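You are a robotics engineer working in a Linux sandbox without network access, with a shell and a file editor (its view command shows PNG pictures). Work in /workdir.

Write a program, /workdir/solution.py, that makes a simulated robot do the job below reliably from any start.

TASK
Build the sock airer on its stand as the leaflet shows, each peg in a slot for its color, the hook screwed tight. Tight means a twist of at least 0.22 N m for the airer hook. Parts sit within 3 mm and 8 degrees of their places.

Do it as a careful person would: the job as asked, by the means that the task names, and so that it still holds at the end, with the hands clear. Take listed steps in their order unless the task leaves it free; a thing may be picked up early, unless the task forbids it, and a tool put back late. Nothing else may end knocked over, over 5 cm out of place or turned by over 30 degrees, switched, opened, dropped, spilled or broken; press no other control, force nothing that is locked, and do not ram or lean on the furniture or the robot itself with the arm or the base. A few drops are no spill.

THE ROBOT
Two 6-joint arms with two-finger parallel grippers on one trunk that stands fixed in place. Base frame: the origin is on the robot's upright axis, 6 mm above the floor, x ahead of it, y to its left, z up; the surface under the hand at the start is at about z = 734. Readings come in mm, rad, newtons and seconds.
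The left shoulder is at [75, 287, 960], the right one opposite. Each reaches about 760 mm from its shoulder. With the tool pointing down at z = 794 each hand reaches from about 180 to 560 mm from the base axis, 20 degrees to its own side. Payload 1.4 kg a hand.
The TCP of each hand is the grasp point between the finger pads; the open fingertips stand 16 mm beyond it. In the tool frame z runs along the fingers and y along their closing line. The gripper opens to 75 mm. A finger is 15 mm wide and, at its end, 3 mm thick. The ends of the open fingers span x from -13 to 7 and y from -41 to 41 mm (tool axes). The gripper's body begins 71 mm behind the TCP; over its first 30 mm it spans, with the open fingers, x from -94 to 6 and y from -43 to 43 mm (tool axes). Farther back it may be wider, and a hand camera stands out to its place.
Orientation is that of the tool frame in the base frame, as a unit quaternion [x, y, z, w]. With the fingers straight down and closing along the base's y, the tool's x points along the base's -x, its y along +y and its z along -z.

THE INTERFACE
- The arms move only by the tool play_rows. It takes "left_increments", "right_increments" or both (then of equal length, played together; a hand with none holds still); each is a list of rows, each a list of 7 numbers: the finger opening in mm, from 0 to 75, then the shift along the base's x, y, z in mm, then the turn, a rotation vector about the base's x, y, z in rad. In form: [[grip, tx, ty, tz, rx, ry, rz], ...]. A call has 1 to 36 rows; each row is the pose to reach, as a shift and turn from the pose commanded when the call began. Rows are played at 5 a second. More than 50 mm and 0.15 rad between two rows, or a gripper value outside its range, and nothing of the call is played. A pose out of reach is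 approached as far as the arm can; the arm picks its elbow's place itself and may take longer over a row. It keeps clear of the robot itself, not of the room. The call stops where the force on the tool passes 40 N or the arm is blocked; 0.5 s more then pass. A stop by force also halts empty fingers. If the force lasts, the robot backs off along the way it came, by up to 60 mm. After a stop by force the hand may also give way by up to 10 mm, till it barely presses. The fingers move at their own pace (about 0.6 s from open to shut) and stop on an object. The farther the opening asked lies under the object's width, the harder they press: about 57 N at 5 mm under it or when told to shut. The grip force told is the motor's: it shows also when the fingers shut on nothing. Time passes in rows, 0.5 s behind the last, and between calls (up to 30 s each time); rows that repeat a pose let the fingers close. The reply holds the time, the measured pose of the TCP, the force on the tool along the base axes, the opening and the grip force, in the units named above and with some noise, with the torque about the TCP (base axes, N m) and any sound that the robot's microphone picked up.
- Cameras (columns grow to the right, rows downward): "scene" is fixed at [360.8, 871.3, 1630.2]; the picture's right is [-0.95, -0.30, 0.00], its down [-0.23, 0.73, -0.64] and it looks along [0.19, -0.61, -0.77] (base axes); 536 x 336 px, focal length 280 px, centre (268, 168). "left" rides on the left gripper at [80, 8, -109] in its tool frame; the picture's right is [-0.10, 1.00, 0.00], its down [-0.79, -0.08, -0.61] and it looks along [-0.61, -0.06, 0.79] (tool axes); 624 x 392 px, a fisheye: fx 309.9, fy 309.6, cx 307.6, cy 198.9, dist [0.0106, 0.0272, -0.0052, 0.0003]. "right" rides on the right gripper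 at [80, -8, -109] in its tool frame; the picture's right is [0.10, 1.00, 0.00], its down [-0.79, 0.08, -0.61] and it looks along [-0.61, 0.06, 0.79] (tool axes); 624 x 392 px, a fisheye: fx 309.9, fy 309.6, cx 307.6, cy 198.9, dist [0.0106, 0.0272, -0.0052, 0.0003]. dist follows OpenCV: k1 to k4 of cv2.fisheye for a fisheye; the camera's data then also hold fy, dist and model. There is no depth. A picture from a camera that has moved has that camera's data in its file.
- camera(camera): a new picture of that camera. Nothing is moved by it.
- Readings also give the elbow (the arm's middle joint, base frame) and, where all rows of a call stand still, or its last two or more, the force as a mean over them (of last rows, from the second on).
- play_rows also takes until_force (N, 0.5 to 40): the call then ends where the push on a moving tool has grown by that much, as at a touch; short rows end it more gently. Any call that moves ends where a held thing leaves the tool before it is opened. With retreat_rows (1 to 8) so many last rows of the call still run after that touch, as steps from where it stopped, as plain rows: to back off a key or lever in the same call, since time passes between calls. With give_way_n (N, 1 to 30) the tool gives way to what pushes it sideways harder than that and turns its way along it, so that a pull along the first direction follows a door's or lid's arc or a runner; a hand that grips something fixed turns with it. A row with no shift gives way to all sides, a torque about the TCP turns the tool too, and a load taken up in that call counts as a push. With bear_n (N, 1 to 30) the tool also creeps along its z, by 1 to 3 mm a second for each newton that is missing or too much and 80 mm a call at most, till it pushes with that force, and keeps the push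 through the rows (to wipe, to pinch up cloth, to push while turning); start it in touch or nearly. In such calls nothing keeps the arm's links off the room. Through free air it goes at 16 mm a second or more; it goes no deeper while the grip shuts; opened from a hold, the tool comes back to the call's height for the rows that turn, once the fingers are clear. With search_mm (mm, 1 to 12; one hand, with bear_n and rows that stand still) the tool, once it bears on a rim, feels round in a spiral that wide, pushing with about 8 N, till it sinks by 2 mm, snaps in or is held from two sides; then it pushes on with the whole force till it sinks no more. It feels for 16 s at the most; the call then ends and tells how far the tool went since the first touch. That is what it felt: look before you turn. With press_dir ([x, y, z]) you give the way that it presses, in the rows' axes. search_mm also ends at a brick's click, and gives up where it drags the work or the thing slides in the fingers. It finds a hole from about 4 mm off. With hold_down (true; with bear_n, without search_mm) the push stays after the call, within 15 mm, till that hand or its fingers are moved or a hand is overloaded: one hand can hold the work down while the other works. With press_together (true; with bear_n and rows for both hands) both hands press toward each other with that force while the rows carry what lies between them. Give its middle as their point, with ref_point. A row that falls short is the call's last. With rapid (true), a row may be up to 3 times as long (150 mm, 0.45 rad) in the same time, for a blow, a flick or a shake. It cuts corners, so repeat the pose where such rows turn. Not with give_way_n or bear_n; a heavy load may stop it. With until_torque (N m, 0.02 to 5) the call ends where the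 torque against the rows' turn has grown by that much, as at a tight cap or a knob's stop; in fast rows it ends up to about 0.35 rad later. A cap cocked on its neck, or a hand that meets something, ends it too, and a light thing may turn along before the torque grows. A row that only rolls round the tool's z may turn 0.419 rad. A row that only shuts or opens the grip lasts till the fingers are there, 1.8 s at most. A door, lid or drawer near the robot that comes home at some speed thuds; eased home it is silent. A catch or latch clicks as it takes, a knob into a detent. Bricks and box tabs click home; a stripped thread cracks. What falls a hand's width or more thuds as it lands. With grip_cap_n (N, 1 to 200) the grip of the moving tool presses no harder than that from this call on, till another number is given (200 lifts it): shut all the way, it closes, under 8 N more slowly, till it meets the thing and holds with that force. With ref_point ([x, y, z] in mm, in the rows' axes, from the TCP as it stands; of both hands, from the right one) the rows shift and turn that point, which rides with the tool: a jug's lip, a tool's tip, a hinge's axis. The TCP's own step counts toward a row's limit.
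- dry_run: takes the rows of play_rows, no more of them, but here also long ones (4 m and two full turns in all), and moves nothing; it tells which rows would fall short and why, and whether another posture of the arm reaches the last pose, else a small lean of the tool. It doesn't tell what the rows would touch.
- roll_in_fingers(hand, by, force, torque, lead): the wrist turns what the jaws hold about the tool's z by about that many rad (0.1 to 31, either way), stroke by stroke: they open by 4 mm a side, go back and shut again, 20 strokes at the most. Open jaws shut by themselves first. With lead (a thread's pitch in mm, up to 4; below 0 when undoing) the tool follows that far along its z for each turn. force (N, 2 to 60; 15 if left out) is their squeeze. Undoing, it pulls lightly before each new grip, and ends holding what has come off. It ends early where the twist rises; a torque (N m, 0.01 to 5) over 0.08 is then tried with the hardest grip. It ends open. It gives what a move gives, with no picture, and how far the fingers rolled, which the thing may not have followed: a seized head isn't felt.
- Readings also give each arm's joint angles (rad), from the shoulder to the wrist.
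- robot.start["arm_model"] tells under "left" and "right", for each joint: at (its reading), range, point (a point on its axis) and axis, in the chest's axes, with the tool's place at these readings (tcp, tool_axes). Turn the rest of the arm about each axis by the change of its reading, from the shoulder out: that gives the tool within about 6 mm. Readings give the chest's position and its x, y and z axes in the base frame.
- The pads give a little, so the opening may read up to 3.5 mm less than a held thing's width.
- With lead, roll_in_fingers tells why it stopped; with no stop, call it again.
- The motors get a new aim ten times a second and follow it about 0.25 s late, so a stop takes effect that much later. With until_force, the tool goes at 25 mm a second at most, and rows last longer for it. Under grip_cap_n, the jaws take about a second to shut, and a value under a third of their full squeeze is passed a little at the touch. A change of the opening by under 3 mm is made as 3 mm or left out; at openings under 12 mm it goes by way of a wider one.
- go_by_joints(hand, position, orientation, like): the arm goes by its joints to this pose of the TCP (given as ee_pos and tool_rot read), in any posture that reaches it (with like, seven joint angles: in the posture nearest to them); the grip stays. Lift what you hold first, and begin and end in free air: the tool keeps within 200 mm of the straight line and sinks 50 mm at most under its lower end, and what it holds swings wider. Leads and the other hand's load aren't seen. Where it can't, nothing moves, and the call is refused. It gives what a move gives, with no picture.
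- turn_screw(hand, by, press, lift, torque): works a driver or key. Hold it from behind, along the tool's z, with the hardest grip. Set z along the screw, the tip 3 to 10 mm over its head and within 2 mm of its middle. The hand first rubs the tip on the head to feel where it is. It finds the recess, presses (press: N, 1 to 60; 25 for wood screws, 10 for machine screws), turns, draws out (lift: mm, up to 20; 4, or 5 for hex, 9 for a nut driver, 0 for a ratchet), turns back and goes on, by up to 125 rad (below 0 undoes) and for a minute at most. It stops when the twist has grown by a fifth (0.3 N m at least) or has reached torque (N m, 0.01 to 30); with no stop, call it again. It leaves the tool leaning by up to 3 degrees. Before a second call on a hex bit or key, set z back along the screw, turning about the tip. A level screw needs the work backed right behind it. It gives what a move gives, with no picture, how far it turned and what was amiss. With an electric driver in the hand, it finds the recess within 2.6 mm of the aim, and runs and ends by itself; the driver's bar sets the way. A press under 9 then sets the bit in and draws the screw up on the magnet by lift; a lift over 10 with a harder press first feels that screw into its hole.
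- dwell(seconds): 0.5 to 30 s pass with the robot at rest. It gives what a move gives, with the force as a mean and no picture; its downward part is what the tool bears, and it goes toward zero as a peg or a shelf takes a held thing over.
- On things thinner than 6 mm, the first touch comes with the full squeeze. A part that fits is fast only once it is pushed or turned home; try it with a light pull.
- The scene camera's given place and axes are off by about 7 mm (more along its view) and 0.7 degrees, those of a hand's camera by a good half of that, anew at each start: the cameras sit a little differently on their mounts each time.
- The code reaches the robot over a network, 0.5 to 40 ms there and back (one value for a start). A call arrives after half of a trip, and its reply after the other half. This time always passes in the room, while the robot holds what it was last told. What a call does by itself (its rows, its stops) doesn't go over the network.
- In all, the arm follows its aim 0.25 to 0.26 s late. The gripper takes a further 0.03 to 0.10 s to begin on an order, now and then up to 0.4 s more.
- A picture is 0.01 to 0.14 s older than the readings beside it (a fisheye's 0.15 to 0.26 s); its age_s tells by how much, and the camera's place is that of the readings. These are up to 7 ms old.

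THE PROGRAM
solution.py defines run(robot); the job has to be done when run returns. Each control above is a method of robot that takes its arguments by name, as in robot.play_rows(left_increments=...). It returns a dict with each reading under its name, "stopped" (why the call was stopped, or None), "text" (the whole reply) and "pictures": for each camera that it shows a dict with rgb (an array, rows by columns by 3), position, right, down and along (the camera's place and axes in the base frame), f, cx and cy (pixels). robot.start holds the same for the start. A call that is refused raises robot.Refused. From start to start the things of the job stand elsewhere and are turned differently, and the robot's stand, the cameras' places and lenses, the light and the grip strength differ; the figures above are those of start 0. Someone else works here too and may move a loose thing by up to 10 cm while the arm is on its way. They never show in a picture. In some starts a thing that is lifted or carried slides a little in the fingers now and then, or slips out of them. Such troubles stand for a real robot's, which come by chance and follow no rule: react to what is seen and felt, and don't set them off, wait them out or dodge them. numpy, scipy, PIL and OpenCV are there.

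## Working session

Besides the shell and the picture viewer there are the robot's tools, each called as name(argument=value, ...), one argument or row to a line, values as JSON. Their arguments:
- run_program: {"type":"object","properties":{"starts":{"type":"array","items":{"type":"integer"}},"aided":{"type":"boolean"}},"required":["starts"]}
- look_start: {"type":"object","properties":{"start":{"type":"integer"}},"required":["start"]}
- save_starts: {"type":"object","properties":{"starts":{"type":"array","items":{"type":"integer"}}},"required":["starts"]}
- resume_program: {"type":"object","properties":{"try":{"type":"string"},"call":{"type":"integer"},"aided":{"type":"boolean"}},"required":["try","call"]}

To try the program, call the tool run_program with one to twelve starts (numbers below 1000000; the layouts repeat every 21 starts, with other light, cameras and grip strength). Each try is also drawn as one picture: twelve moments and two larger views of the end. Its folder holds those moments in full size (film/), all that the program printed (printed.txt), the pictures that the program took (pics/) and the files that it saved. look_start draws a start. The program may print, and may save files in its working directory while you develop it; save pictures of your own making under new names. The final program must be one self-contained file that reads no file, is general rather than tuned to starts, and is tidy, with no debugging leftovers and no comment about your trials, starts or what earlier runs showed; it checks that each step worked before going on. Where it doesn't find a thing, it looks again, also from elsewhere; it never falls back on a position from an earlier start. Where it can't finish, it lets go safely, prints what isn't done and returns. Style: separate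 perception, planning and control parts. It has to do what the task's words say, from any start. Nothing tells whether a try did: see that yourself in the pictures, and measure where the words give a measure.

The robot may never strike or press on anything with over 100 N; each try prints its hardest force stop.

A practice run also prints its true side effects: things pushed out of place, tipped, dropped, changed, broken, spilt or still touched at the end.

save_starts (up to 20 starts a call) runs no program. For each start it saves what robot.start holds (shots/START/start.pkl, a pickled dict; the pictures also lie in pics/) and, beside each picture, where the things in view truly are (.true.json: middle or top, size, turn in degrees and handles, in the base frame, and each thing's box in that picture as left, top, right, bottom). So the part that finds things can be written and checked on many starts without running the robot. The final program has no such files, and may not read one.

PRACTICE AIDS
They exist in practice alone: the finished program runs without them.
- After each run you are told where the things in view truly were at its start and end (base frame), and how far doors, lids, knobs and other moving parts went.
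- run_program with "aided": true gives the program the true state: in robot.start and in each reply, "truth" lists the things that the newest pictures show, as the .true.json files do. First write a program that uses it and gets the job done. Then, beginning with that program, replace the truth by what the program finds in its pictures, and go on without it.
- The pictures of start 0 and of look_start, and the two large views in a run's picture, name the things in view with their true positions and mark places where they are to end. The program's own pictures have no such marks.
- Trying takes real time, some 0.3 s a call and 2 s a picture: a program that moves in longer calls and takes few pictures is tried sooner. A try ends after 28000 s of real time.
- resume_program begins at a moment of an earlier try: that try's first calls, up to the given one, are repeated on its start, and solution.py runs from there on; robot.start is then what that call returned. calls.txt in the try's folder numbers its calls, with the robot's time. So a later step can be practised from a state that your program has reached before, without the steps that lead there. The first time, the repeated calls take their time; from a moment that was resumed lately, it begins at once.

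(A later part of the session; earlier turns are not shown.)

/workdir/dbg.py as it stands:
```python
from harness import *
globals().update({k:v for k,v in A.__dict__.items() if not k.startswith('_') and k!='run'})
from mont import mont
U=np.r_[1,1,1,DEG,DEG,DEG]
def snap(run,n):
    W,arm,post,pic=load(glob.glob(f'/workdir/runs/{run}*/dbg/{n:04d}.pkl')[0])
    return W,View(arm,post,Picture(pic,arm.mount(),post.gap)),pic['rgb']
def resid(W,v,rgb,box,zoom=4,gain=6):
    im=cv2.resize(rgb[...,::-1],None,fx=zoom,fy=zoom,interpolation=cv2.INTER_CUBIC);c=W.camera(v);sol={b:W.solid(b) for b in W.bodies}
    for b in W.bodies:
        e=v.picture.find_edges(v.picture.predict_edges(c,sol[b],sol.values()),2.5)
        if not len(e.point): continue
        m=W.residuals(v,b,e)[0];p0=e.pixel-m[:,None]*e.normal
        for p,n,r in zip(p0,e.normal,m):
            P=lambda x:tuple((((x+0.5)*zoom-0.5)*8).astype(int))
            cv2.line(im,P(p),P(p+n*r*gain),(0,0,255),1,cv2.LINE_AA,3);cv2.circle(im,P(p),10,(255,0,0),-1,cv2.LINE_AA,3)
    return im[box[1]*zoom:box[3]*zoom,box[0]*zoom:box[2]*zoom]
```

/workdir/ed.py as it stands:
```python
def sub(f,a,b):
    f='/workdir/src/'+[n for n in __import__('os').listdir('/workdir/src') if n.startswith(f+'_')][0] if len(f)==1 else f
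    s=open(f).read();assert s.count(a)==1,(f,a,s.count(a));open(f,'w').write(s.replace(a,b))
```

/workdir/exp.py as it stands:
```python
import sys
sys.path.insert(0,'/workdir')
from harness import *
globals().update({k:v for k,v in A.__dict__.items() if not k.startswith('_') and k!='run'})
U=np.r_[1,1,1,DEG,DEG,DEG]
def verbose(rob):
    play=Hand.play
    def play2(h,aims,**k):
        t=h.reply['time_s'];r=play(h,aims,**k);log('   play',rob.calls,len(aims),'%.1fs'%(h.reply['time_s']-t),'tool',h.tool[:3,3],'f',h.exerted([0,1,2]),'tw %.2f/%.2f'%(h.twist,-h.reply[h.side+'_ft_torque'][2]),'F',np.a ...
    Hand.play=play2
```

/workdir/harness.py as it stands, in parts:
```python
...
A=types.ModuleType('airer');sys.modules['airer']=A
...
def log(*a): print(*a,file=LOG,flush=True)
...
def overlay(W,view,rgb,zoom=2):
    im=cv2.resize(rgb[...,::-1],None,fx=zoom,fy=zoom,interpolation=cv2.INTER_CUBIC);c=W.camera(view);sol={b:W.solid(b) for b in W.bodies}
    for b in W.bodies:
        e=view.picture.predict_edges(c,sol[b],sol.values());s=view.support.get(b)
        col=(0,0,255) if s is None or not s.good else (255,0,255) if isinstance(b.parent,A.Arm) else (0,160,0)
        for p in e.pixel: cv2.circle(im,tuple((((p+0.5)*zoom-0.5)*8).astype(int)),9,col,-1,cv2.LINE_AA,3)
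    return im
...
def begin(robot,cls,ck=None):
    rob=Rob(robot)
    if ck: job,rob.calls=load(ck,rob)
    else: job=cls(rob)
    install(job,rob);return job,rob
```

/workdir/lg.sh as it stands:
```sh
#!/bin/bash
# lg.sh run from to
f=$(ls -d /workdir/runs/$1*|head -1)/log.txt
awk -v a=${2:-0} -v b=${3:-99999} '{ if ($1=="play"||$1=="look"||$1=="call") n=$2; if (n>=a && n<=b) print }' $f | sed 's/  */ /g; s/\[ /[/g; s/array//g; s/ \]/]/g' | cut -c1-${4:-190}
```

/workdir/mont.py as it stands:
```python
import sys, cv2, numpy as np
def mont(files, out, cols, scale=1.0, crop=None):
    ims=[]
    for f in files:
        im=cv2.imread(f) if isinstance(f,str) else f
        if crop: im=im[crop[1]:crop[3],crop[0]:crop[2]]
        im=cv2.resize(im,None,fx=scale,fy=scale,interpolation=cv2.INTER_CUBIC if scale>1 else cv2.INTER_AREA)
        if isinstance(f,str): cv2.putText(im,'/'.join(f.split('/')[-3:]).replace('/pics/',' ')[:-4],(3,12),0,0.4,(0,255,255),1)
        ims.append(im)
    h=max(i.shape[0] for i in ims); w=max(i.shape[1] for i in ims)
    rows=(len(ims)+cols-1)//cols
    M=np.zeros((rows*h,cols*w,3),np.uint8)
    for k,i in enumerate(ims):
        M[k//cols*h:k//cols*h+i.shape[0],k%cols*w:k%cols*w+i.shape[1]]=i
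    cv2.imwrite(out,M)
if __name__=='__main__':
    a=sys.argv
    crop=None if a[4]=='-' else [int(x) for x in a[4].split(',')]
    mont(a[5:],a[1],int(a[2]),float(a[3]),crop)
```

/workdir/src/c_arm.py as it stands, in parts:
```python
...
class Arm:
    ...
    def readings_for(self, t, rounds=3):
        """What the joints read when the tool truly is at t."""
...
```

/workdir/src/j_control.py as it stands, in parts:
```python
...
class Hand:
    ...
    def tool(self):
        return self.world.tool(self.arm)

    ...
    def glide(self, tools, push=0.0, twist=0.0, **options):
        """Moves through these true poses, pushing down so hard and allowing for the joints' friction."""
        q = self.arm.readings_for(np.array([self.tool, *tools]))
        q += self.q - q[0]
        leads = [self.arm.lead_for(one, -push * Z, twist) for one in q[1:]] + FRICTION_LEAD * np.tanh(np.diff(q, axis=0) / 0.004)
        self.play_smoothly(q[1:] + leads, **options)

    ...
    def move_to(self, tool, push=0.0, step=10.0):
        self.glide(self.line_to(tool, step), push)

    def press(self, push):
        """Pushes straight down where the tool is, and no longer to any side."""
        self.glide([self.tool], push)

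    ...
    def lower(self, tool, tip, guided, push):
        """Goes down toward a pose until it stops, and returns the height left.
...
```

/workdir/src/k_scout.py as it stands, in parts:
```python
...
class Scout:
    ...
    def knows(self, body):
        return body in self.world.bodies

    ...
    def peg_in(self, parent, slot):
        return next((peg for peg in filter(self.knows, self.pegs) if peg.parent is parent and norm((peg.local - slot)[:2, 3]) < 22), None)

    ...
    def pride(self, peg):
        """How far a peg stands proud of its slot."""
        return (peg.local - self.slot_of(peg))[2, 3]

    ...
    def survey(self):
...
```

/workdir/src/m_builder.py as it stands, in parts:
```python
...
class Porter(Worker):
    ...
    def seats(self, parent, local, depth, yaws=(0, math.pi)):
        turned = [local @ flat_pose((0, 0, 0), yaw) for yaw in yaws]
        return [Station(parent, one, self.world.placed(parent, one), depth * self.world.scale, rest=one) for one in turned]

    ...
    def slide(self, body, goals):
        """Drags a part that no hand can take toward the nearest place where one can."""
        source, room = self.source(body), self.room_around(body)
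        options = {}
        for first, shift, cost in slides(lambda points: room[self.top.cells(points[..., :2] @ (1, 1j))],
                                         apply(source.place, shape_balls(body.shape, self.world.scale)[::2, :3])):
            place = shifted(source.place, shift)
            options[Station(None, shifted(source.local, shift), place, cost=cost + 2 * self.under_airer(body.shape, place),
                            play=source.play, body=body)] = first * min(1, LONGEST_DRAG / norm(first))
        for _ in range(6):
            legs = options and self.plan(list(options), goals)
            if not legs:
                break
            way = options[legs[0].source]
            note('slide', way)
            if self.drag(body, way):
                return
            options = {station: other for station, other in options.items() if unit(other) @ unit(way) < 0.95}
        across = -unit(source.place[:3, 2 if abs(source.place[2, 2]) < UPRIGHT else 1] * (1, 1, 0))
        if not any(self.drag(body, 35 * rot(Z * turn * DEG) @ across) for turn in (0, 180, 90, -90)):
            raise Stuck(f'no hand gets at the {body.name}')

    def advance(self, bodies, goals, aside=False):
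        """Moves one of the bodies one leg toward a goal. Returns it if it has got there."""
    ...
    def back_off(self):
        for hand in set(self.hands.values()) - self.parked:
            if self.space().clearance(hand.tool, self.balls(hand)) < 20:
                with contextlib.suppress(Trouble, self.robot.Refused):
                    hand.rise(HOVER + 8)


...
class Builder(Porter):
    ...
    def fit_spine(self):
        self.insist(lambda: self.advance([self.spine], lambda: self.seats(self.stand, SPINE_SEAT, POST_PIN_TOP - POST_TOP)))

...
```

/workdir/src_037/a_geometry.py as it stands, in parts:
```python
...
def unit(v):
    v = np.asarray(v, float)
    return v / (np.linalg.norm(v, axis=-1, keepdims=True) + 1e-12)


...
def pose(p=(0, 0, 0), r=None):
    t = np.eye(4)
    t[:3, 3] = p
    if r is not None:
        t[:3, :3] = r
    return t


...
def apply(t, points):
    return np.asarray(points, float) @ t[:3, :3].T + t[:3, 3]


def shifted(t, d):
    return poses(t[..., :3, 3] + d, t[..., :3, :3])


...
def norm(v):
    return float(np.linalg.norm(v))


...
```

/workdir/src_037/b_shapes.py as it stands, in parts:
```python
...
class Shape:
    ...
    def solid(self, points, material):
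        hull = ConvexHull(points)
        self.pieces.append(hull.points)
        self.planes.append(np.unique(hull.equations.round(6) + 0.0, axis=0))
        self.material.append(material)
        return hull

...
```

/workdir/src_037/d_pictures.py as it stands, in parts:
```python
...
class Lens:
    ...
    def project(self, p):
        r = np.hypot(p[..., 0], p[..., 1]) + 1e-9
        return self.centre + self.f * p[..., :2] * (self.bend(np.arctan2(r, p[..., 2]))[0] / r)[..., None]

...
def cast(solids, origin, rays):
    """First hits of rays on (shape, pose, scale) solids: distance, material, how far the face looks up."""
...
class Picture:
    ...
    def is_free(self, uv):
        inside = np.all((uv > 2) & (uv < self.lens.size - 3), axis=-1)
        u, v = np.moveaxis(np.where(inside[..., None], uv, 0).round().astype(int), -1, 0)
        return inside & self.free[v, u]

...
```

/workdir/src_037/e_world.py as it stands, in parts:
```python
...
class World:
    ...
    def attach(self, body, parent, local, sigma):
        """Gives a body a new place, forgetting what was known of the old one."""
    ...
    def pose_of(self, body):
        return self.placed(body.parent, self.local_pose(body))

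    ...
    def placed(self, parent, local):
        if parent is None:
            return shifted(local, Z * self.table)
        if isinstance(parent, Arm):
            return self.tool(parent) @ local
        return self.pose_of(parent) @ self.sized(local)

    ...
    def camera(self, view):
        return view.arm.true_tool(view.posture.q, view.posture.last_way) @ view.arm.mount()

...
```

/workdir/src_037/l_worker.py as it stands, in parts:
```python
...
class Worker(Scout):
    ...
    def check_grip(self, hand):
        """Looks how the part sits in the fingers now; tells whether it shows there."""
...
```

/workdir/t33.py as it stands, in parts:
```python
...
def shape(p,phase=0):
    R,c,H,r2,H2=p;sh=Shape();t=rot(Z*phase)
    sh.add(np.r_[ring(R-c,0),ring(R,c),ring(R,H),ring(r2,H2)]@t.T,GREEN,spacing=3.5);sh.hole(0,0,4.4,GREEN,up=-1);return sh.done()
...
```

View /workdir/v/m.png

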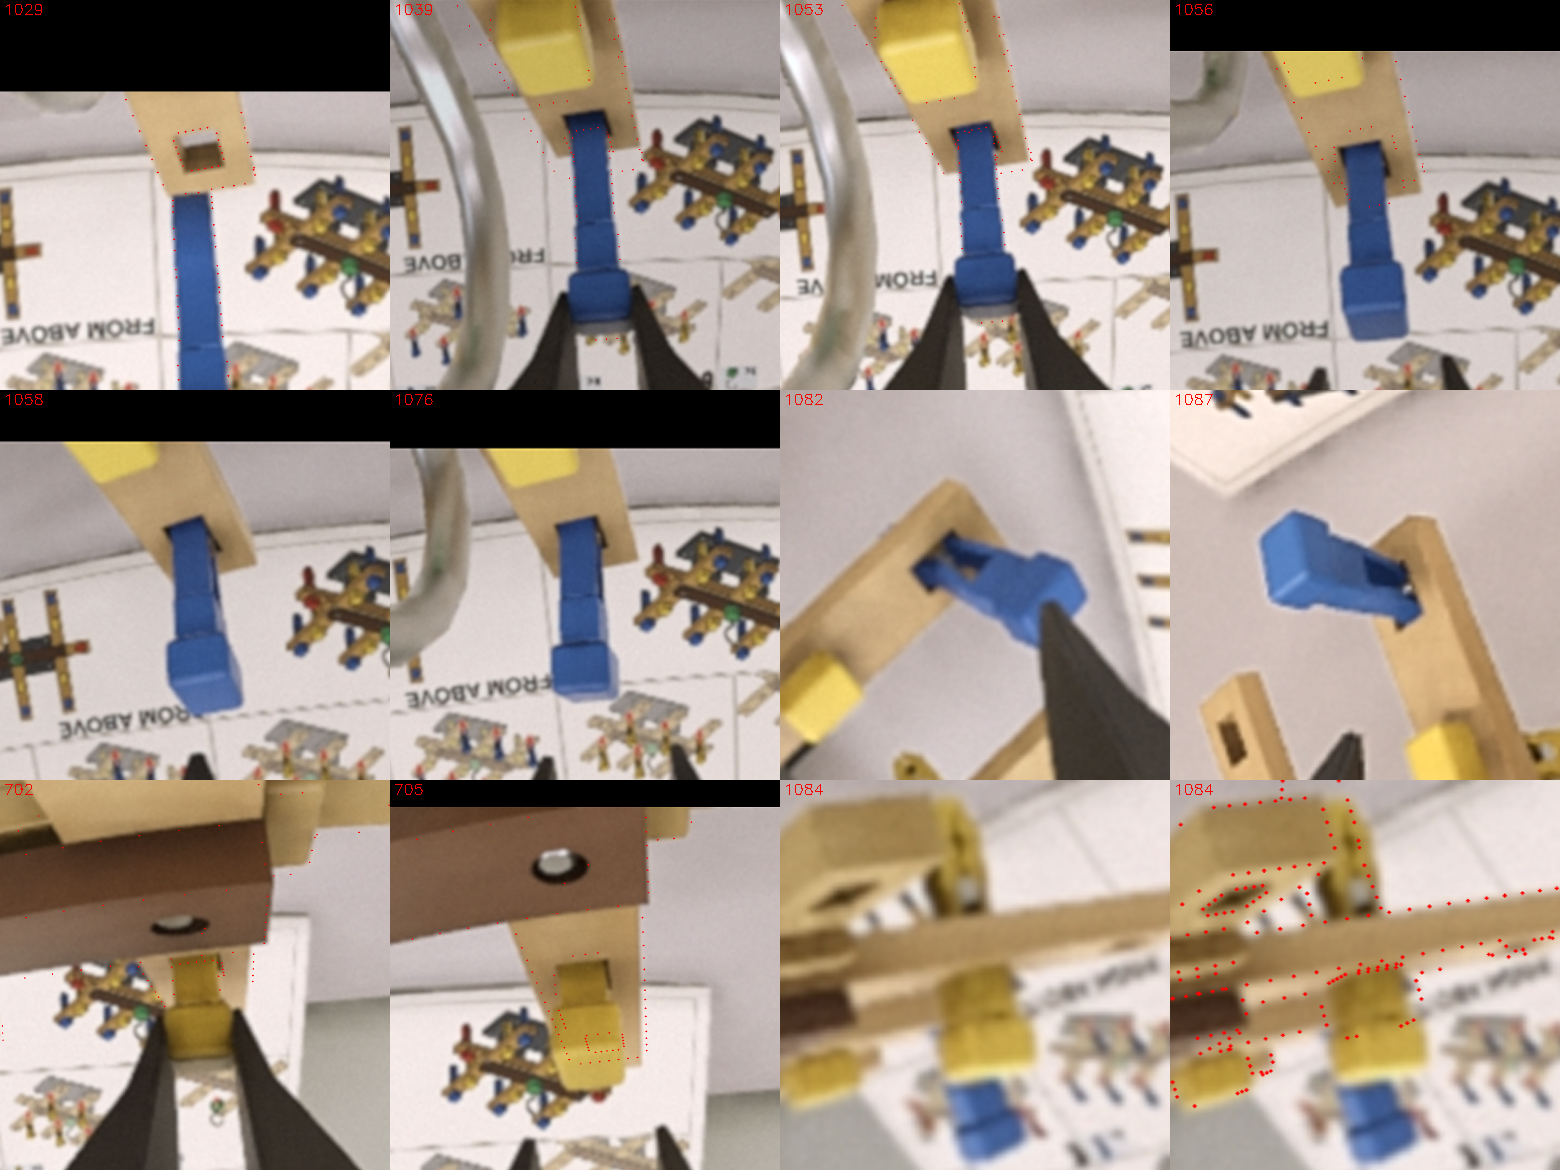

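```bash
cd /workdir && ./lg.sh 038 724 797 400 | sed 's/ F \[[^]]*\]//; s/ tw [^ ]*//; s/ gap.*//; s/ [0-9.]*s tool//' | awk '/truth/{s="";while(match($0,/peg\*?\[[^]]*\]/)){s=s substr($0,RSTART,RLENGTH);$0=substr($0,RSTART+RLENGTH)};print "   T",s;next}{print}' | cut -c1-110 | sed 's/^ play //' | paste -sd'|' | fold -w 4000
```

```text
724 1 [535.7 -31.1 916.3] f [0.1 0.5 -0.5]|725 1 [535.9 -30.4 913.6] f [-0. 0.5 0.1]|726 1 [535.4 -30.6 909.5] f [-0.4 0.2 0.4]|727 3 [537.4 -30.2 901.4] f [0.3 0.5 -1.1]|728 3 [538.4 -30.1 891.6] f [0.6 0.6 -2.]|729 3 [538.7 -30.5 886.] f [1.3 0.9 -3.5]|730 1 [538.6 -30.2 884.8] f [1.5 0.8 -3.8]|blocked 31.5| look 731 r 0.73 spine:33/0.21/6/1.00 d1.1|   T peg*[1.1 1.6 4.5]peg[0.2 1.6 4.2]peg[-0.9 0.2 -7.]| grip True 1.2 px [0.3 0. 0.5 0.1 0.5 -0.1]|732 1 [534.9 -30.1 888.8] f [-0.1 0.1 -2.4]|733 8 [539. -31.9 888.2] f [-0.5 -0. -2.7]|734 1 [539.3 -31.3 888.7] f [-0.1 -0.1 -3.1]|735 1 [539.1 -31.4 885.9] f [1.2 0.2 -4.6]|736 1 [538.8 -31.3 882.5] f [1.3 0.2 -4.6]|737 1 [538.5 -31.4 880.4] f [1.5 0.3 -4.9]|738 1 [538.1 -31.4 877.8] f [1.9 0.3 -5.5]|739 1 [538.2 -31.7 876.9] f [1.7 0.5 -5.1]|blocked 23.0| look 740 r 0.70 spine:46/0.41/16/1.00 d1.5|   T peg*[1.2 1.3 4.4]peg[0.3 1.6 4.2]peg[-0.8 0.2 -7.1]| grip True 6.2 px [2. -0. 2.3 0.3 0.4 -0.3]|741 1 [538.1 -30.3 877.] f [0.6 0.1 -2.9]|742 8 [537.9 -30.7 876.5] f [-0.1 -0.2 -2.7]|743 8 [537.5 -30.1 876.2] f [-0.2 -0.4 -2.7]|744 8 [537.3 -30.2 876.3] f [-0.2 -0.1 -2.1]|745 8 [537.8 -30.4 875.8] f [0.5 -0.2 -2.4]|746 8 [538. -30.7 875.5] f [-0. -0.4 -1.7]|747 8 [538.1 -30.8 874.7] f [0.1 -0.4 -1.6]|748 8 [538.4 -31. 874.7] f [-0.4 -0.7 -0.9]|749 1 [537.8 -31.3 874.3] f [-0. -0.2 -2.9]|750 3 [537.3 -31.7 868.8] f [1.3 0.2 -4.8]|751 1 [537.3 -31.7 866.5] f [1.6 0.2 -5.2]|752 1 [537.1 -31.7 865.]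 f [1.5 0.2 -5.2]|blocked 8.1| look 753 r 0.64 spine:69/0.39/23/0.83 d0.5|   T peg*[2.1 1.7 0.8]peg[0.3 1.6 4.2]peg[-0.8 0.2 -7.1]| grip True 10.0 px [-3.4 -0. -2.7 0. 19.4 -0.1]|754 1 [537.7 -31.4 865.4] f [0. -0.1 -2.5]|755 11 [529.5 -30.8 863.6] f [-0.1 -0.5 -1.]|756 8 [529.4 -30.2 863.3] f [-0.7 -0.6 -1.2]|757 8 [529.7 -30.6 863.1] f [0. -0.5 -2.]|758 8 [529.3 -29.5 862.8] f [-0.7 -0.7 -1.]|759 8 [529.1 -29.3 861.9] f [0.5 -0.7 -1.6]|760 1 [529.2 -29.4 862.5] f [-0.2 -0.1 -2.8]|761 3 [529.5 -29.5 861.9] f [3.4 0.6 -5.3]|762 1 [529.6 -29.1 861.5] f [3.1 0.7 -5.3]|763 2 [529.8 -28.9 862.7] f [-0. -0. -1.6]| look 764 r 0.68 cover:67/0.51/2/0.00 d1.0|   T peg*[-0.8 1.6 3.8]peg[0.3 1.6 2.2]peg[0.2 0.2 -9.1]| grip True 17.4 px [4.6 0.1 0.9 0.1 20.1 0.]|left 13.3 off [-0.5 -0.1 6.6 3. 23.4 -0.9]|765 3 [528.3 -32.7 855.9] f [-0.6 -0.1 -0.9]|766 4 [527.2 -33.2 887.1] f [-0.9 -0.3 0.7]| look 767 r 0.64 spine:49/0.51/18/1.00 d1.4|   T peg[-0.7 1.7 -7.1]peg[0.3 1.6 2.2]peg[0.2 0.2 -9.2]|seat [0.5 -0.1 10.2 0.6 1. -3.6]|768 11 [535.5 -36.3 897.4] f [-0.2 0.1 -0.]| look 769 r 0.77 spine:57/0.30/14/0.50 d2.8 peg:37/0.81/29/0.79 d3.3|   T peg[0.3 1.5 2.2]peg[0.4 0.3 -9.3]peg[1.6 2.2 2.6]|770 1 [535. -36.6 886.6] f [-0. 0.1 0.6]|771 1 [533.6 -38.5 877.9] f [-0.2 -0.1 1.1]|772 1 [534.5 -37.2 877.2] f [-0.2 -0.2 0.8]|773 1 [535. -37.1 875.3] f [-0.5 -0. 0.7]|774 1 [534.8 -36.7 875.8] f [0.4 0.6 -0.6]|775 1 [535.4 -36.4 875.5] f [0.3 0.7 -0.8]|776 1 [535.5 -36.3 875.2] f [0. 0.7 -1.1]|777 1 [535.6 -35.9 874.6] f [-0.3 0.8 -1.1]|778 1 [536.1 -35.7 874.6] f [-0.6 0.5 -1.2]|779 1 [535.7 -35.5 874.4] f [-0.8 0.5 -1.5]|780 1 [535.3 -35.3 874.2] f [-0.7 0.5 -1.9]|781 1 [535. -35.2 873.9] f [-0.7 0.5 -2.3]|782 1 [535. -35.2 873.8] f [-0.7 0.5 -2.6]|783 1 [534.7 -35.4 873.5] f [-0.5 0.7 -3.2]|784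 1 [535. -35.2 873.6] f [0.1 1. -4.1]|785 1 [535.2 -35.3 874.1] f [-0.1 0.1 -3.]|786 8 [535.3 -36.1 873.2] f [-0.3 -0. -2.7]|787 8 [535.5 -37. 872.5] f [-0. 0.1 -2.8]|788 8 [536.7 -37. 872.5] f [0.3 0.3 -3.1]|789 1 [538.6 -36.2 871.7] f [1.3 0.8 -4.7]|790 5 [537.9 -36.6 902.4] f [-1.2 -0.7 2.]| look 791 r 0.72 spine:50/0.40/10/0.50 d2.6 cover:131/0.50/25/1.00 d2.6|   T peg[0.4 1.5 2.2]peg[-0.6 0.3 -9.3]peg[2.6 2.2 4.6]|seat [-2. -1.9 7.5 2.7 0.4 1.5]|route peg 0.8 [('left', '40', 'w16', ([10.4, 0. , 19.2]), ([544.3, -32.2, 834.]), 0.0)]|792 30 [169.3 -563.9 1031.3] f [-0. 0.2 -0.4]|794 38 [535.5 -32.8 896.2] f [1.8 -0.8 -2.2]| look 795 l 0.73 peg:23/0.61/13/0.62 d0.5|   T peg[0.4 1.5 2.2]peg[-0.7 0.2 -9.3]peg[2.5 1.8 2.]|7
96 3 [534.6 -31. 873.] f [1.8 -0.5 -1.9]|797 1 [534.6 -29.2 871.5] f [1.7 -0.4 -1.4]
```

```bash
cd /workdir && cat > t50.py <<'EOF'
"""best side views of hanging pegs"""
from dbg import *
import sys
run=sys.argv[1];out=[]
for f in sorted(glob.glob(f'runs/{run}*/dbg/*.pkl')):
    n=int(f[-8:-4])
    if n<600: continue
    W,v,rgb=snap(run,n);c=W.camera(v);sol=[W.solid(b) for b in W.bodies]
    for b in W.bodies:
        if b.name=='peg' and getattr(b.parent,'name','')!='rack':
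            t=W.pose_of(b);p=apply(t,-Z*38);d=c[:3,3]-p;uv=v.picture.lens.project(apply(inv(c),p))
            if v.picture.is_free(uv) and cast(sol,c[:3,3],unit(-d)[None])[0][0]>norm(d)-15: out.append((abs(unit(d)@t[:3,1])/norm(d),n,p,norm(d)))
out.sort(key=lambda o:-o[0]);ims=[]
for s,n,p,d in out[:4]:
    W,v,rgb=snap(run,n);uv=v.picture.lens.project(apply(inv(W.camera(v)),p));k=390/(70/d*310)
    im=cv2.warpAffine(rgb[...,::-1],np.array([[k,0,195-k*uv[0]],[0,k,195-k*uv[1]]]),(390,390),flags=cv2.INTER_CUBIC);cv2.putText(im,'%d %.0f'%(n,d),(3,14),0,0.5,(0,0,255),1);ims.append(im)
mont(ims,'v/m.png',4)
EOF
python3 t50.py 038
```

```text
(no output)
```

View /workdir/v/m.png

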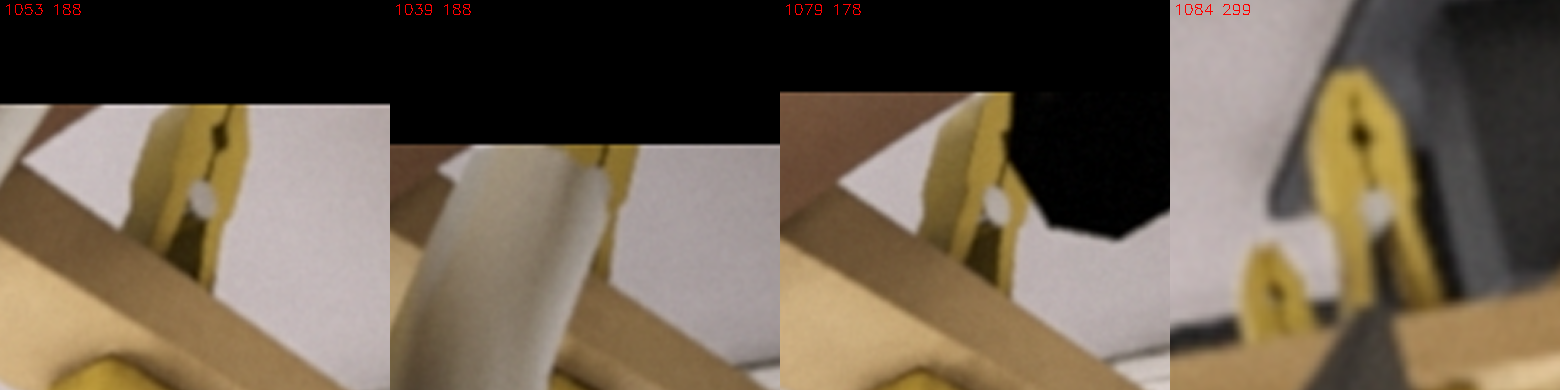

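```bash
cd /workdir && python3 - <<'EOF'
from ed import sub
sub('j','''    def is_caught(self):''','''    def work_down(self, tool, enough, push=1.2):
        """Goes down toward a pose in small circles, and in wider ones where it sticks. Returns the height left."""
        turn, stuck = np.arange(1, 9) / 8, 0
        height = self.tool[2, 3] - tool[2, 3]
        while height > enough and stuck < 8:
            circle = (1.0 + 0.8 * stuck) * np.exp(2j * math.pi * turn)
            self.glide(shifted(tool, np.c_[circle.real, circle.imag, height - turn * (0 if stuck else min(height, 10))]), push)
            height, before = self.tool[2, 3] - tool[2, 3], height
            stuck = stuck + 1 if before - height < (2 if stuck else 5) else 0
            note('   lap %d h %.1f' % (stuck, height), (self.tool - tool)[:2, 3])
        return height

    def is_caught(self):''')
sub('j','''    def lower(self, tool, tip, guided, push):''','''    def lower(self, tool, tip, guided, push, enough=0.0):''')
sub('j','''            if height < 0 and guided:''','''            if height < enough and guided:''')
EOF
cat > solution.py <<'EOF'
import sys
sys.path.insert(0,'/workdir')
from exp import *
import traceback
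def run(robot):
    J,rob=begin(robot,Builder);verbose(rob);W=J.world;t0=time.time();log('wall',t0)
    J.survey();J.fit_spine()
    slots=[(J.spine,pose((s*END_SLOT,0,SPINE_HEIGHT)),RED) for s in(-1,1)]
    old=J.slots;J.slots=lambda:old()+slots
    rng=np.random.default_rng(1);po=A.pinches_of
    def true_pride(slot):
        p=W.placed(J.spine,slot)[:3,3];T=rob.truth.get('things',[]) if isinstance(rob.truth,dict) else rob.truth
        sp=[t['centre'][2] for t in T if 'spine' in t['name']];t=min((t for t in T if 'peg' in t['name']),key=lambda t:norm((p-t['centre'])[:2]),default=None)
        return t and (t['centre'][2]-(sp[0] if sp else np.nan)+32*W.scale)
    pegs=[p for p in J.pegs if p.shape is PEGS[RED]];held={}
    for trial in range(10):
        k=trial%2;slot=slots[k][1];push=(1.2,0.6,2.0)[trial//2%3];want=rng.uniform(10,55);wide=rng.random()<0.4
        A.pinches_of=lambda *a:[(t,abs(np.degrees(np.arccos(-t[2,2]))-want)/10+2*((w>19*W.scale)!=wide),w) for t,c,w in po(*a)]
        def put(hand,goal):
            body=hand.held
            def target(h=0.0): return shifted(W.placed(goal.parent,goal.local),Z*h)@inv(body.local)
            J.go(hand,hand.arm.readings_for(target(goal.lift)));J.check_grip(hand);hand.move_to(target(goal.depth+10));J.check_grip(hand);c=rob.calls
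            a=hand.lower(target(),apply(body.local,Z*body.shape.low[2]*W.scale),goal.depth,3.0,goal.depth-3);c1=rob.calls
            laps=[];A.note=lambda *x:(log(*x),laps.append('%.0f'%float(x[0].split()[-1])) if 'lap' in x[0] else 0)
            b=hand.work_down(target(),7,push);A.note=log
            print(trial,hand.side[0],goal.parent.name,'tilt %.0f w%.0f push %.1f'%(np.degrees(np.arccos(-hand.tool[2,2])),hand.gap,push),'entry %.0f/%d'%(a,c1-c),' '.join(laps),end=' ')
        J.put=put
        try:
            for _ in range(3):
                peg=J.peg_in(J.spine,slot);cand=[peg] if peg else [p for p in J.pegs if p.parent is J.rack and p.shape is PEGS[(YELLOW,BLUE)[k]]]
                if J.advance(cand,lambda:J.seats(J.spine,slot,PEG_REACH)): break
            print('seen %.1f true %.1f'%(J.pride(J.peg_in(J.spine,slot)),true_pride(slot)))
        except Trouble as e:
            print('trouble',e,true_pride(slot));J.back_off()
            for p in J.pegs:
                if not J.knows(p) and p.parent is J.spine and not J.peg_in(J.spine,slot): W.attach(p,J.spine,shifted(slot,Z*np.clip(np.nan_to_num(true_pride(slot)),0,50)),PROUD)
            J.pegs=[p for p in J.pegs if J.knows(p)]
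        except Exception: log(traceback.format_exc());print('exc');break
    log('wall',time.time());print('wall %.0f'%(time.time()-t0))
EOF
```

```text
(no output)
```

run_program(
  starts=[1,2,13],
  aided=true,
)

```text
start 1: the program ran to its end; ended at 656 s after 435 calls; force stops 0; side effects: none; picture: runs/039_start1/film.png
truly, at the start (base frame, mm): airer spine middle [566.0, 324.0, 755.0], turned -1.0 degrees; cross bar middle [481.0, 219.0, 737.0], turned 11.0 degrees; cross bar middle [559.0, 590.0, 737.0], turned -30.0 degrees; cross bar middle [596.0, 436.0, 737.0], turned 168.0 degrees; cover strip middle [585.0, -79.0, 736.0], turned 89.0 degrees; red hanging peg middle [451.0, -277.0, 774.0], turned -96.0 degrees; red hanging peg middle [359.0, -213.0, 774.0], turned -96.0 degrees; yellow hanging peg middle [316.0, -155.0, 774.0], turned -96.0 degrees; yellow hanging peg middle [304.0, -260.0, 774.0], turned -96.0 degrees; yellow hanging peg middle [347.0, -319.0, 774.0], turned -96.0 degrees; yellow hanging peg middle [414.0, -166.0, 774.0], turned -96.0 degrees; yellow hanging peg middle [402.0, -271.0, 774.0], turned -96.0 degrees; yellow hanging peg middle [445.0, -330.0, 774.0], turned -96.0 degrees; blue hanging peg middle [310.0, -207.0, 774.0], turned -96.0 degrees; blue hanging peg middle [298.0, -313.0, 774.0], turned -96.0 degrees; blue hanging peg middle [365.0, -160.0, 774.0], turned -96.0 degrees
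truly, at the end (base frame, mm): airer spine middle [496.0, 72.0, 829.0], turned -96.0 degrees; cross bar middle [481.0, 219.0, 737.0], turned 11.0 degrees; cross bar middle [559.0, 590.0, 737.0], turned -30.0 degrees; cross bar middle [596.0, 436.0, 737.0], turned 168.0 degrees; cover strip middle [585.0, -79.0, 736.0], turned 89.0 degrees; red hanging peg middle [451.0, -277.0, 774.0], turned -96.0 degrees; red hanging peg middle [359.0, -213.0, 774.0], turned -96.0 degrees; yellow hanging peg middle [511.0, 216.0, 828.0], turned -95.0 degrees; yellow hanging peg middle [414.0, -166.0, 774.0], turned -96.0 degrees; yellow hanging peg middle [402.0, -271.0, 774.0], turned -96.0 degrees; yellow hanging peg middle [445.0, -330.0, 774.0], turned -96.0 degrees; blue hanging peg middle [483.0, -73.0, 836.0], turned -96.0 degrees; blue hanging peg middle [365.0, -160.0, 774.0], turned -96.0 degrees; blue hanging peg middle [353.0, -266.0, 774.0], turned -96.0 degrees; blue hanging peg middle [408.0, -218.0, 774.0], turned -96.0 degrees; blue hanging peg middle [396.0, -324.0, 774.0], turned -96.0 degrees
0 l spine tilt 31 w15 push 1.2 entry 56/15 46 37 30 24 17 11 5 seen 7.7 true 6.4
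1 r spine tilt 18 w15 push 1.2 entry 54/13 43 37 34 34 35 33 33 33 32 32 seen 37.8 true 35.4
trouble the peg is not where it was 6.452431995315294
3 r spine tilt 47 w15 push 0.6 entry 55/6 46 42 44 44 45 44 44 44 43 seen 41.2 true 40.5
4 l spine tilt 34 w21 push 2.0 entry 56/6 43 33 23 13 7 4 seen 7.6 true 6.5
5 r spine tilt 43 w15 push 2.0 entry 53/11 43 37 34 33 33 33 32 31 31 30 seen 32.5 true 31.5
6 l spine tilt 25 w15 push 1.2 entry 54/13 44 35 28 23 17 11 5 seen 7.8 true 6.5
7 r spine tilt 26 w15 push 1.2 entry 56/4 45 37 32 33 32 32 32 32 32 32 seen 37.2 true 35.5
8 l spine tilt 19 w15 push 0.6 entry 55/6 46 39 34 30 33 34 34 33 33 33 33 seen 40.1 true 30.5
9 r spine tilt 19 w21 push 0.6 entry 55/7 46 40 37 37 38 39 40 39 40 39 seen 40.3 true 38.5
wall 653

start 2: the program ran to its end; ended at 574 s after 391 calls; force stops 0; side effects: none; picture: runs/039_start2/film.png
truly, at the start (base frame, mm): airer spine middle [392.0, 339.0, 757.0], turned -15.0 degrees; cross bar middle [425.0, 442.0, 741.0], turned 0.0 degrees; cross bar middle [531.0, 505.0, 741.0], turned -174.0 degrees; cross bar middle [502.0, 675.0, 741.0], turned 33.0 degrees; cover strip middle [736.0, -73.0, 740.0], turned 8.0 degrees; red hanging peg middle [444.0, -194.0, 776.0], turned -87.0 degrees; red hanging peg middle [346.0, -148.0, 776.0], turned -87.0 degrees; yellow hanging peg middle [295.0, -98.0, 776.0], turned -87.0 degrees; yellow hanging peg middle [301.0, -202.0, 776.0], turned -87.0 degrees; yellow hanging peg middle [351.0, -251.0, 776.0], turned -87.0 degrees; yellow hanging peg middle [391.0, -94.0, 776.0], turned -87.0 degrees; yellow hanging peg middle [396.0, -197.0, 776.0], turned -87.0 degrees; yellow hanging peg middle [447.0, -246.0, 776.0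], turned -87.0 degrees; blue hanging peg middle [298.0, -150.0, 776.0], turned -87.0 degrees; blue hanging peg middle [303.0, -253.0, 776.0], turned -87.0 degrees; blue hanging peg middle [343.0, -96.0, 776.0], turned -87.0 degrees
truly, at the end (base frame, mm): airer spine middle [434.0, 156.0, 829.0], turned -87.0 degrees; cross bar middle [425.0, 442.0, 741.0], turned 0.0 degrees; cross bar middle [531.0, 505.0, 741.0], turned -174.0 degrees; cross bar middle [502.0, 675.0, 741.0], turned 33.0 degrees; cover strip middle [736.0, -73.0, 740.0], turned 8.0 degrees; red hanging peg middle [444.0, -194.0, 776.0], turned -87.0 degrees; red hanging peg middle [346.0, -148.0, 776.0], turned -87.0 degrees; yellow hanging peg middle [295.0, -98.0, 776.0], turned -87.0 degrees; yellow hanging peg middle [442.0, 13.0, 840.0], turned -87.0 degrees; yellow hanging peg middle [351.0, -251.0, 776.0], turned -87.0 degrees; yellow hanging peg middle [391.0, -94.0, 776.0], turned -87.0 degrees; yellow hanging peg middle [396.0, -197.0, 776.0], turned -87.0 degrees; yellow hanging peg middle [447.0, -246.0, 776.0], turned -87.0 degrees; blue hanging peg middle [298.0, -150.0, 776.0], turned -87.0 degrees; blue hanging peg middle [303.0, -253.0, 776.0], turned -87.0 degrees; blue hanging peg middle [413.0, 345.0, 741.0], turned -66.0 degrees
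0 l spine tilt 29 w14 push 1.2 entry 55/6 44 39 39 39 39 39 39 39 39 seen 43.8 true 40.5
1 l spine tilt 15 w14 push 1.2 entry 51/12 43 35 26 16 8 1 seen 0.8 true 2.5
2 l spine tilt 26 w14 push 0.6 entry 54/4 44 40 42 42 42 43 44 44 44 seen 43.5 true 40.6
3 l spine tilt 47 w14 push 0.6 entry 54/8 43 35 28 22 16 10 4 3 l spine tilt 23 w14 push 0.6 entry 55/9 44 40 40 40 38 37 35 26 17 10 4 trouble the peg did not stay where it was put -57.441293654041296
4 r spine tilt 30 w20 push 2.0 entry 53/6 41 35 27 20 14 7 seen 10.7 true 9.6
trouble the peg is not where it was -57.432216020246074
6 l spine tilt 21 w14 push 1.2 entry 53/7 43 38 39 40 38 38 38 38 37 seen 41.8 true 39.6
trouble the peg is not where it was -57.43246690920418
8 l spine tilt 19 w14 push 0.6 entry 55/10 55 58 56 46 41 44 44 45 45 45 44 45 seen 45.4 true 41.6
trouble the peg is not where it was -57.42733038735487
wall 576

start 13: the program ran to its end; ended at 663 s after 408 calls; force stops 0; side effects: none; picture: runs/039_start13/film.png
truly, at the start (base frame, mm): airer spine middle [567.0, 216.0, 753.0], turned 14.0 degrees; cross bar middle [539.0, 317.0, 736.0], turned -8.0 degrees; cross bar middle [568.0, 385.0, 736.0], turned -2.0 degrees; cross bar middle [514.0, 457.0, 736.0], turned -170.0 degrees; cover strip middle [429.0, 39.0, 735.0], turned 65.0 degrees; red hanging peg middle [547.0, -322.0, 771.0], turned -92.0 degrees; red hanging peg middle [454.0, -267.0, 771.0], turned -92.0 degrees; yellow hanging peg middle [409.0, -214.0, 771.0], turned -92.0 degrees; yellow hanging peg middle [404.0, -316.0, 771.0], turned -92.0 degrees; yellow hanging peg middle [450.0, -369.0, 771.0], turned -92.0 degrees; yellow hanging peg middle [503.0, -218.0, 771.0], turned -92.0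 degrees; yellow hanging peg middle [499.0, -320.0, 771.0], turned -92.0 degrees; yellow hanging peg middle [544.0, -373.0, 771.0], turned -92.0 degrees; blue hanging peg middle [407.0, -265.0, 771.0], turned -92.0 degrees; blue hanging peg middle [402.0, -367.0, 771.0], turned -92.0 degrees; blue hanging peg middle [456.0, -216.0, 771.0], turned -92.0 degrees
truly, at the end (base frame, mm): airer spine middle [570.0, 28.0, 824.0], turned 87.0 degrees; cross bar middle [539.0, 317.0, 736.0], turned -8.0 degrees; cross bar middle [568.0, 385.0, 736.0], turned -2.0 degrees; cross bar middle [514.0, 457.0, 736.0], turned -170.0 degrees; cover strip middle [428.0, 39.0, 735.0], turned 65.0 degrees; red hanging peg middle [547.0, -322.0, 771.0], turned -92.0 degrees; red hanging peg middle [454.0, -267.0, 771.0], turned -92.0 degrees; yellow hanging peg middle [426.0, -43.0, 739.0], turned -108.0 degrees; yellow hanging peg middle [404.0, -316.0, 771.0], turned -92.0 degrees; yellow hanging peg middle [450.0, -369.0, 771.0], turned -92.0 degrees; yellow hanging peg middle [503.0, -218.0, 771.0], turned -92.0 degrees; yellow hanging peg middle [499.0, -320.0, 771.0], turned -92.0 degrees; yellow hanging peg middle [544.0, -373.0, 771.0], turned -92.0 degrees; blue hanging peg middle [407.0, -265.0, 771.0], turned -92.0 degrees; blue hanging peg middle [402.0, -367.0, 771.0], turned -92.0 degrees; blue hanging peg middle [578.0, 167.0, 828.0], turned -92.0 degrees
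0 r spine tilt 38 w14 push 1.2 entry 54/4 52 53 53 53 53 53 52 46 40 34 29 24 20 21 21 20 20 19 18 16 seen 25.7 true 20.2
1 l spine tilt 59 w20 push 1.2 entry 52/9 43 36 32 32 32 32 31 30 29 28 1 l spine tilt 21 w20 push 1.2 entry 55/11 53 54 58 57 57 49 37 31 26 26 25 25 24 23 22 20 seen 23.2 true 20.2
2 r spine tilt 25 w14 push 0.6 entry 54/14 54 57 58 58 57 58 58 59 trouble the peg did not stay where it was put -22.774841426121245
3 l spine tilt 45 w20 push 0.6 entry 53/8 44 38 36 37 38 39 39 39 39 39 seen 39.8 true 36.2
trouble the peg is not where it was -22.779652022665584
5 l spine tilt 38 w20 push 2.0 entry 51/5 41 25 11 1 seen -0.1 true -0.8
trouble the peg is not where it was -54.78405388588262
7 l spine tilt 22 w20 push 1.2 entry 50/5 41 32 28 28 28 28 26 26 25 24 seen 31.8 true 29.2
trouble the peg is not where it was -54.78306596516191
9 l spine tilt 26 w20 push 0.6 entry 54/9 44 38 34 35 35 36 36 36 34 33 seen 38.0 true 34.2
wall 692
```

```bash
cd /workdir; grep -h wall runs/039*/log.txt; for k in 1 2 13; do grep -B3 "^seat" runs/039_start$k/log.txt | grep -oE "look [0-9]+|^seat.*" | sed 's/  */ /g' | grep -B1 seat | grep -v "^--" | paste - - | cut -c1-70; echo; done
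```

```text
wall 1799056423.7093356
wall 1799057076.7447352
wall 1799056437.4977167
wall 1799057129.0823846
wall 1799056437.206212
wall 1799057013.6063817
look 89	seat [ 0.2 0.2 0.8 -0.1 0.1 0.2]
look 126	seat [0.5 0.9 7.7 0.1 2.1 0.4]
look 172	seat [-0.8 0.8 37.8 0.2 -4.9 0.2]
look 213	seat [-0.4 2.9 41.2 -1.8 0.7 0.1]
look 246	seat [-0.1 0.3 7.6 -0.9 2.4 0.3]
look 286	seat [-1.6 1.1 32.5 -0.5 0.4 -0.5]
look 328	seat [ 1.2 0.7 7.8 -0.3 2.1 -0.5]
look 363	seat [-0.1 1.1 37.2 -0.1 -2.4 -0.1]
look 399	seat [-0.3 2.6 40.1 -2.7 5. 0.6]
look 435	seat [ 0. 3.4 40.3 -4.7 0.1 0.1]

look 95	seat [ 1.2 -0. 0.9 0.4 0.2 -0.4]
look 130	seat [ 1.2 -2.1 43.8 -0.2 7.2 -1.3]
look 169	seat [-0.1 -0.3 0.8 0.3 -1. -0.9]
look 201	seat [-1.7 -0.6 43.5 1. 2.1 -1.3]
look 236	seat [-0.9 0.1 8.6 1.9 -1.4 -0.3]
look 309	seat [-0. 1.1 10.7 0.8 2.7 -0.2]
look 345	seat [ 0.4 -0.5 41.8 1.1 3.6 -1. ]
look 389	seat [-2.1 -0.9 45.4 1.1 -1.3 -0.2]

look 86	seat [-0.3 -0.2 0.4 -0.1 0. -0.2]
look 128	seat [-2.1 -0.6 25.7 1.2 -3.3 0.6]
look 166	seat [-2.3 0.9 31.5 -2.1 -3.4 1.6]
look 209	seat [-1.2 -1.5 23.2 2.4 -2.7 -3.1]
look 293	seat [-0.4 -1.8 39.8 4.2 -1. 0.2]
look 325	seat [ 0.3 -0.3 -0.1 -0.3 0. -1. ]
look 366	seat [-2.7 -1.8 31.8 4.7 -3.3 -3. ]
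look 408	seat [-1.8 -2.3 38. 5.4 -4. -0.6]
```

```bash
cd /workdir && cat > t51.py <<'EOF'
"""crops about the peg nearest the tool: size run:n ..."""
from dbg import *
import sys
size=float(sys.argv[1]);ims=[]
for a in sys.argv[2:]:
    run,n=a.split(':');ov=n.endswith('o');n=int(n.rstrip('o'));W,v,rgb=snap(run+'/../'+run if 0 else run,n);c=W.camera(v);tool=W.tool(v.arm)
    b=min((b for b in W.bodies if b.name=='peg'),key=lambda b:norm((W.pose_of(b)-tool)[:2,3]));p=apply(W.pose_of(b),-Z*25 if isinstance(b.parent,Arm) else Z*10)
    s=apply(inv(c),p);uv=v.picture.lens.project(s);r=size/norm(s)*310/2
    k=390/(2*r);src=overlay(W,v,rgb,4) if ov else rgb[...,::-1];z=4 if ov else 1
    im=cv2.warpAffine(src,np.array([[k/z,0,195-k*uv[0]],[0,k/z,195-k*uv[1]]]),(390,390),flags=cv2.INTER_CUBIC);cv2.putText(im,a[4:],(3,14),0,0.5,(0,0,255),1);ims.append(im)
mont(ims,'v/m.png',4)
EOF
sed -i "s#glob.glob(f'/workdir/runs/{run}\*/dbg/{n:04d}.pkl')\[0\]#(glob.glob(f'/workdir/runs/{run}/dbg/{n:04d}.pkl')+glob.glob(f'/workdir/runs/{run}*/dbg/{n:04d}.pkl'))[0]#" dbg.py
python3 t51.py 90 039_start1:126 039_start1:172 039_start1:213 039_start1:435 039_start13:166 039_start13:209 039_start13:293 039_start13:366
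```

```text
(no output)
```

View /workdir/v/m.png

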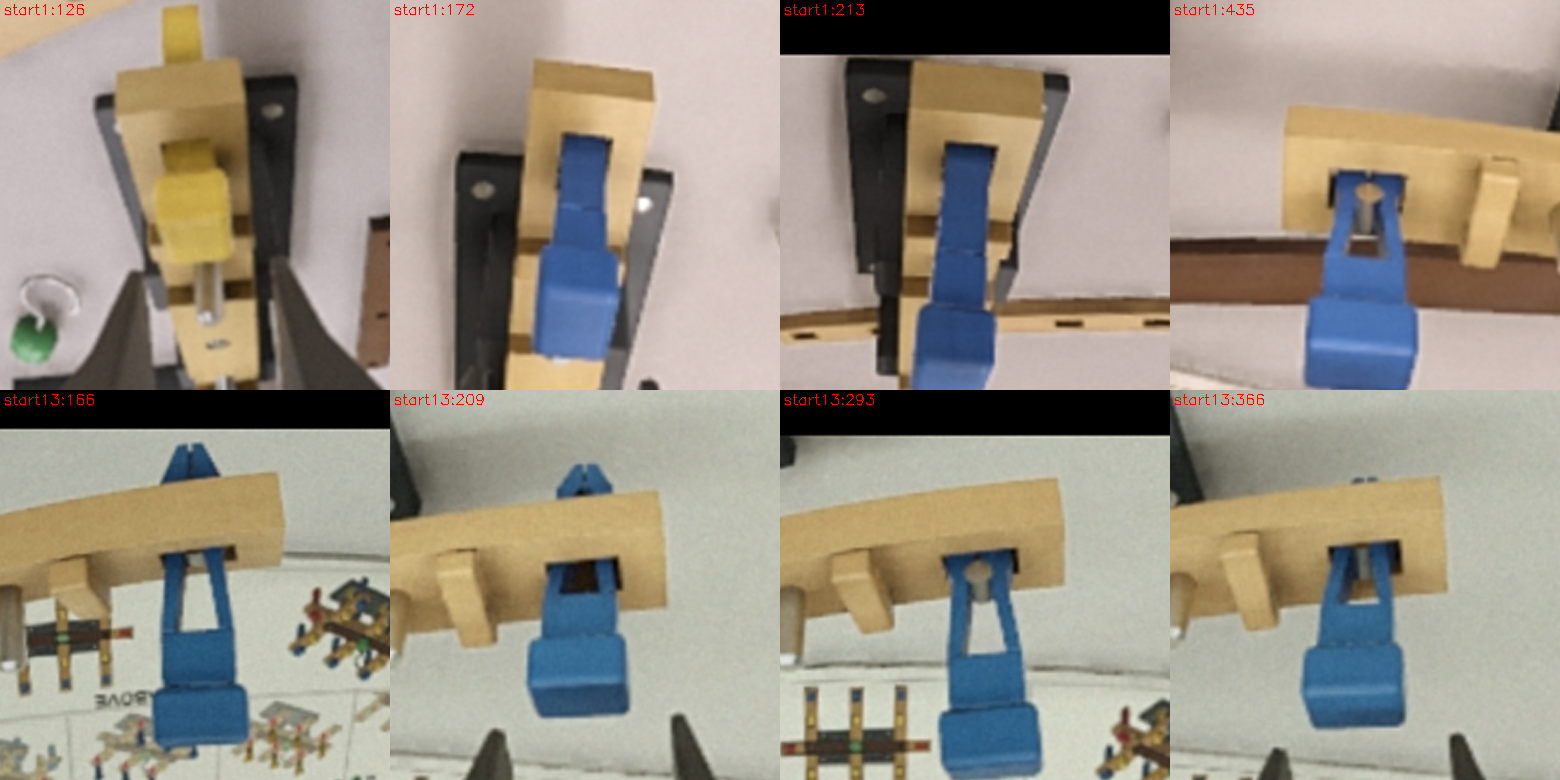

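```bash
cd /workdir && cp solution.py sol_peg1.py && python3 - <<'EOF'
from ed import sub
sub('solution.py','''b=hand.work_down(target(),7,push);A.note=log''','''A.note=log
            f=1.0
            def H(): return hand.tool[2,3]-target()[2,3]
            for _ in range(30):
                h=H();hand.glide([target(h)],f);laps.append('%.0f:%.0f'%(hand.push,H()))
                if h-H()<2: f+=1.5
                if f>15 or H()<0: break
            hand.press(0);laps.append('rest %.0f UP'%H());f=1.0
            for _ in range(25 if trial%4<2 else 0):
                h=H();hand.glide([target(h)],-f);laps.append('%.0f:%.0f'%(hand.push,H()))
                if H()-h<2: f+=1.0
                if f>9 or H()>25: break
            hand.press(0)''')
sub('solution.py','range(10)','range(6)')
EOF
```

```text
(no output)
```

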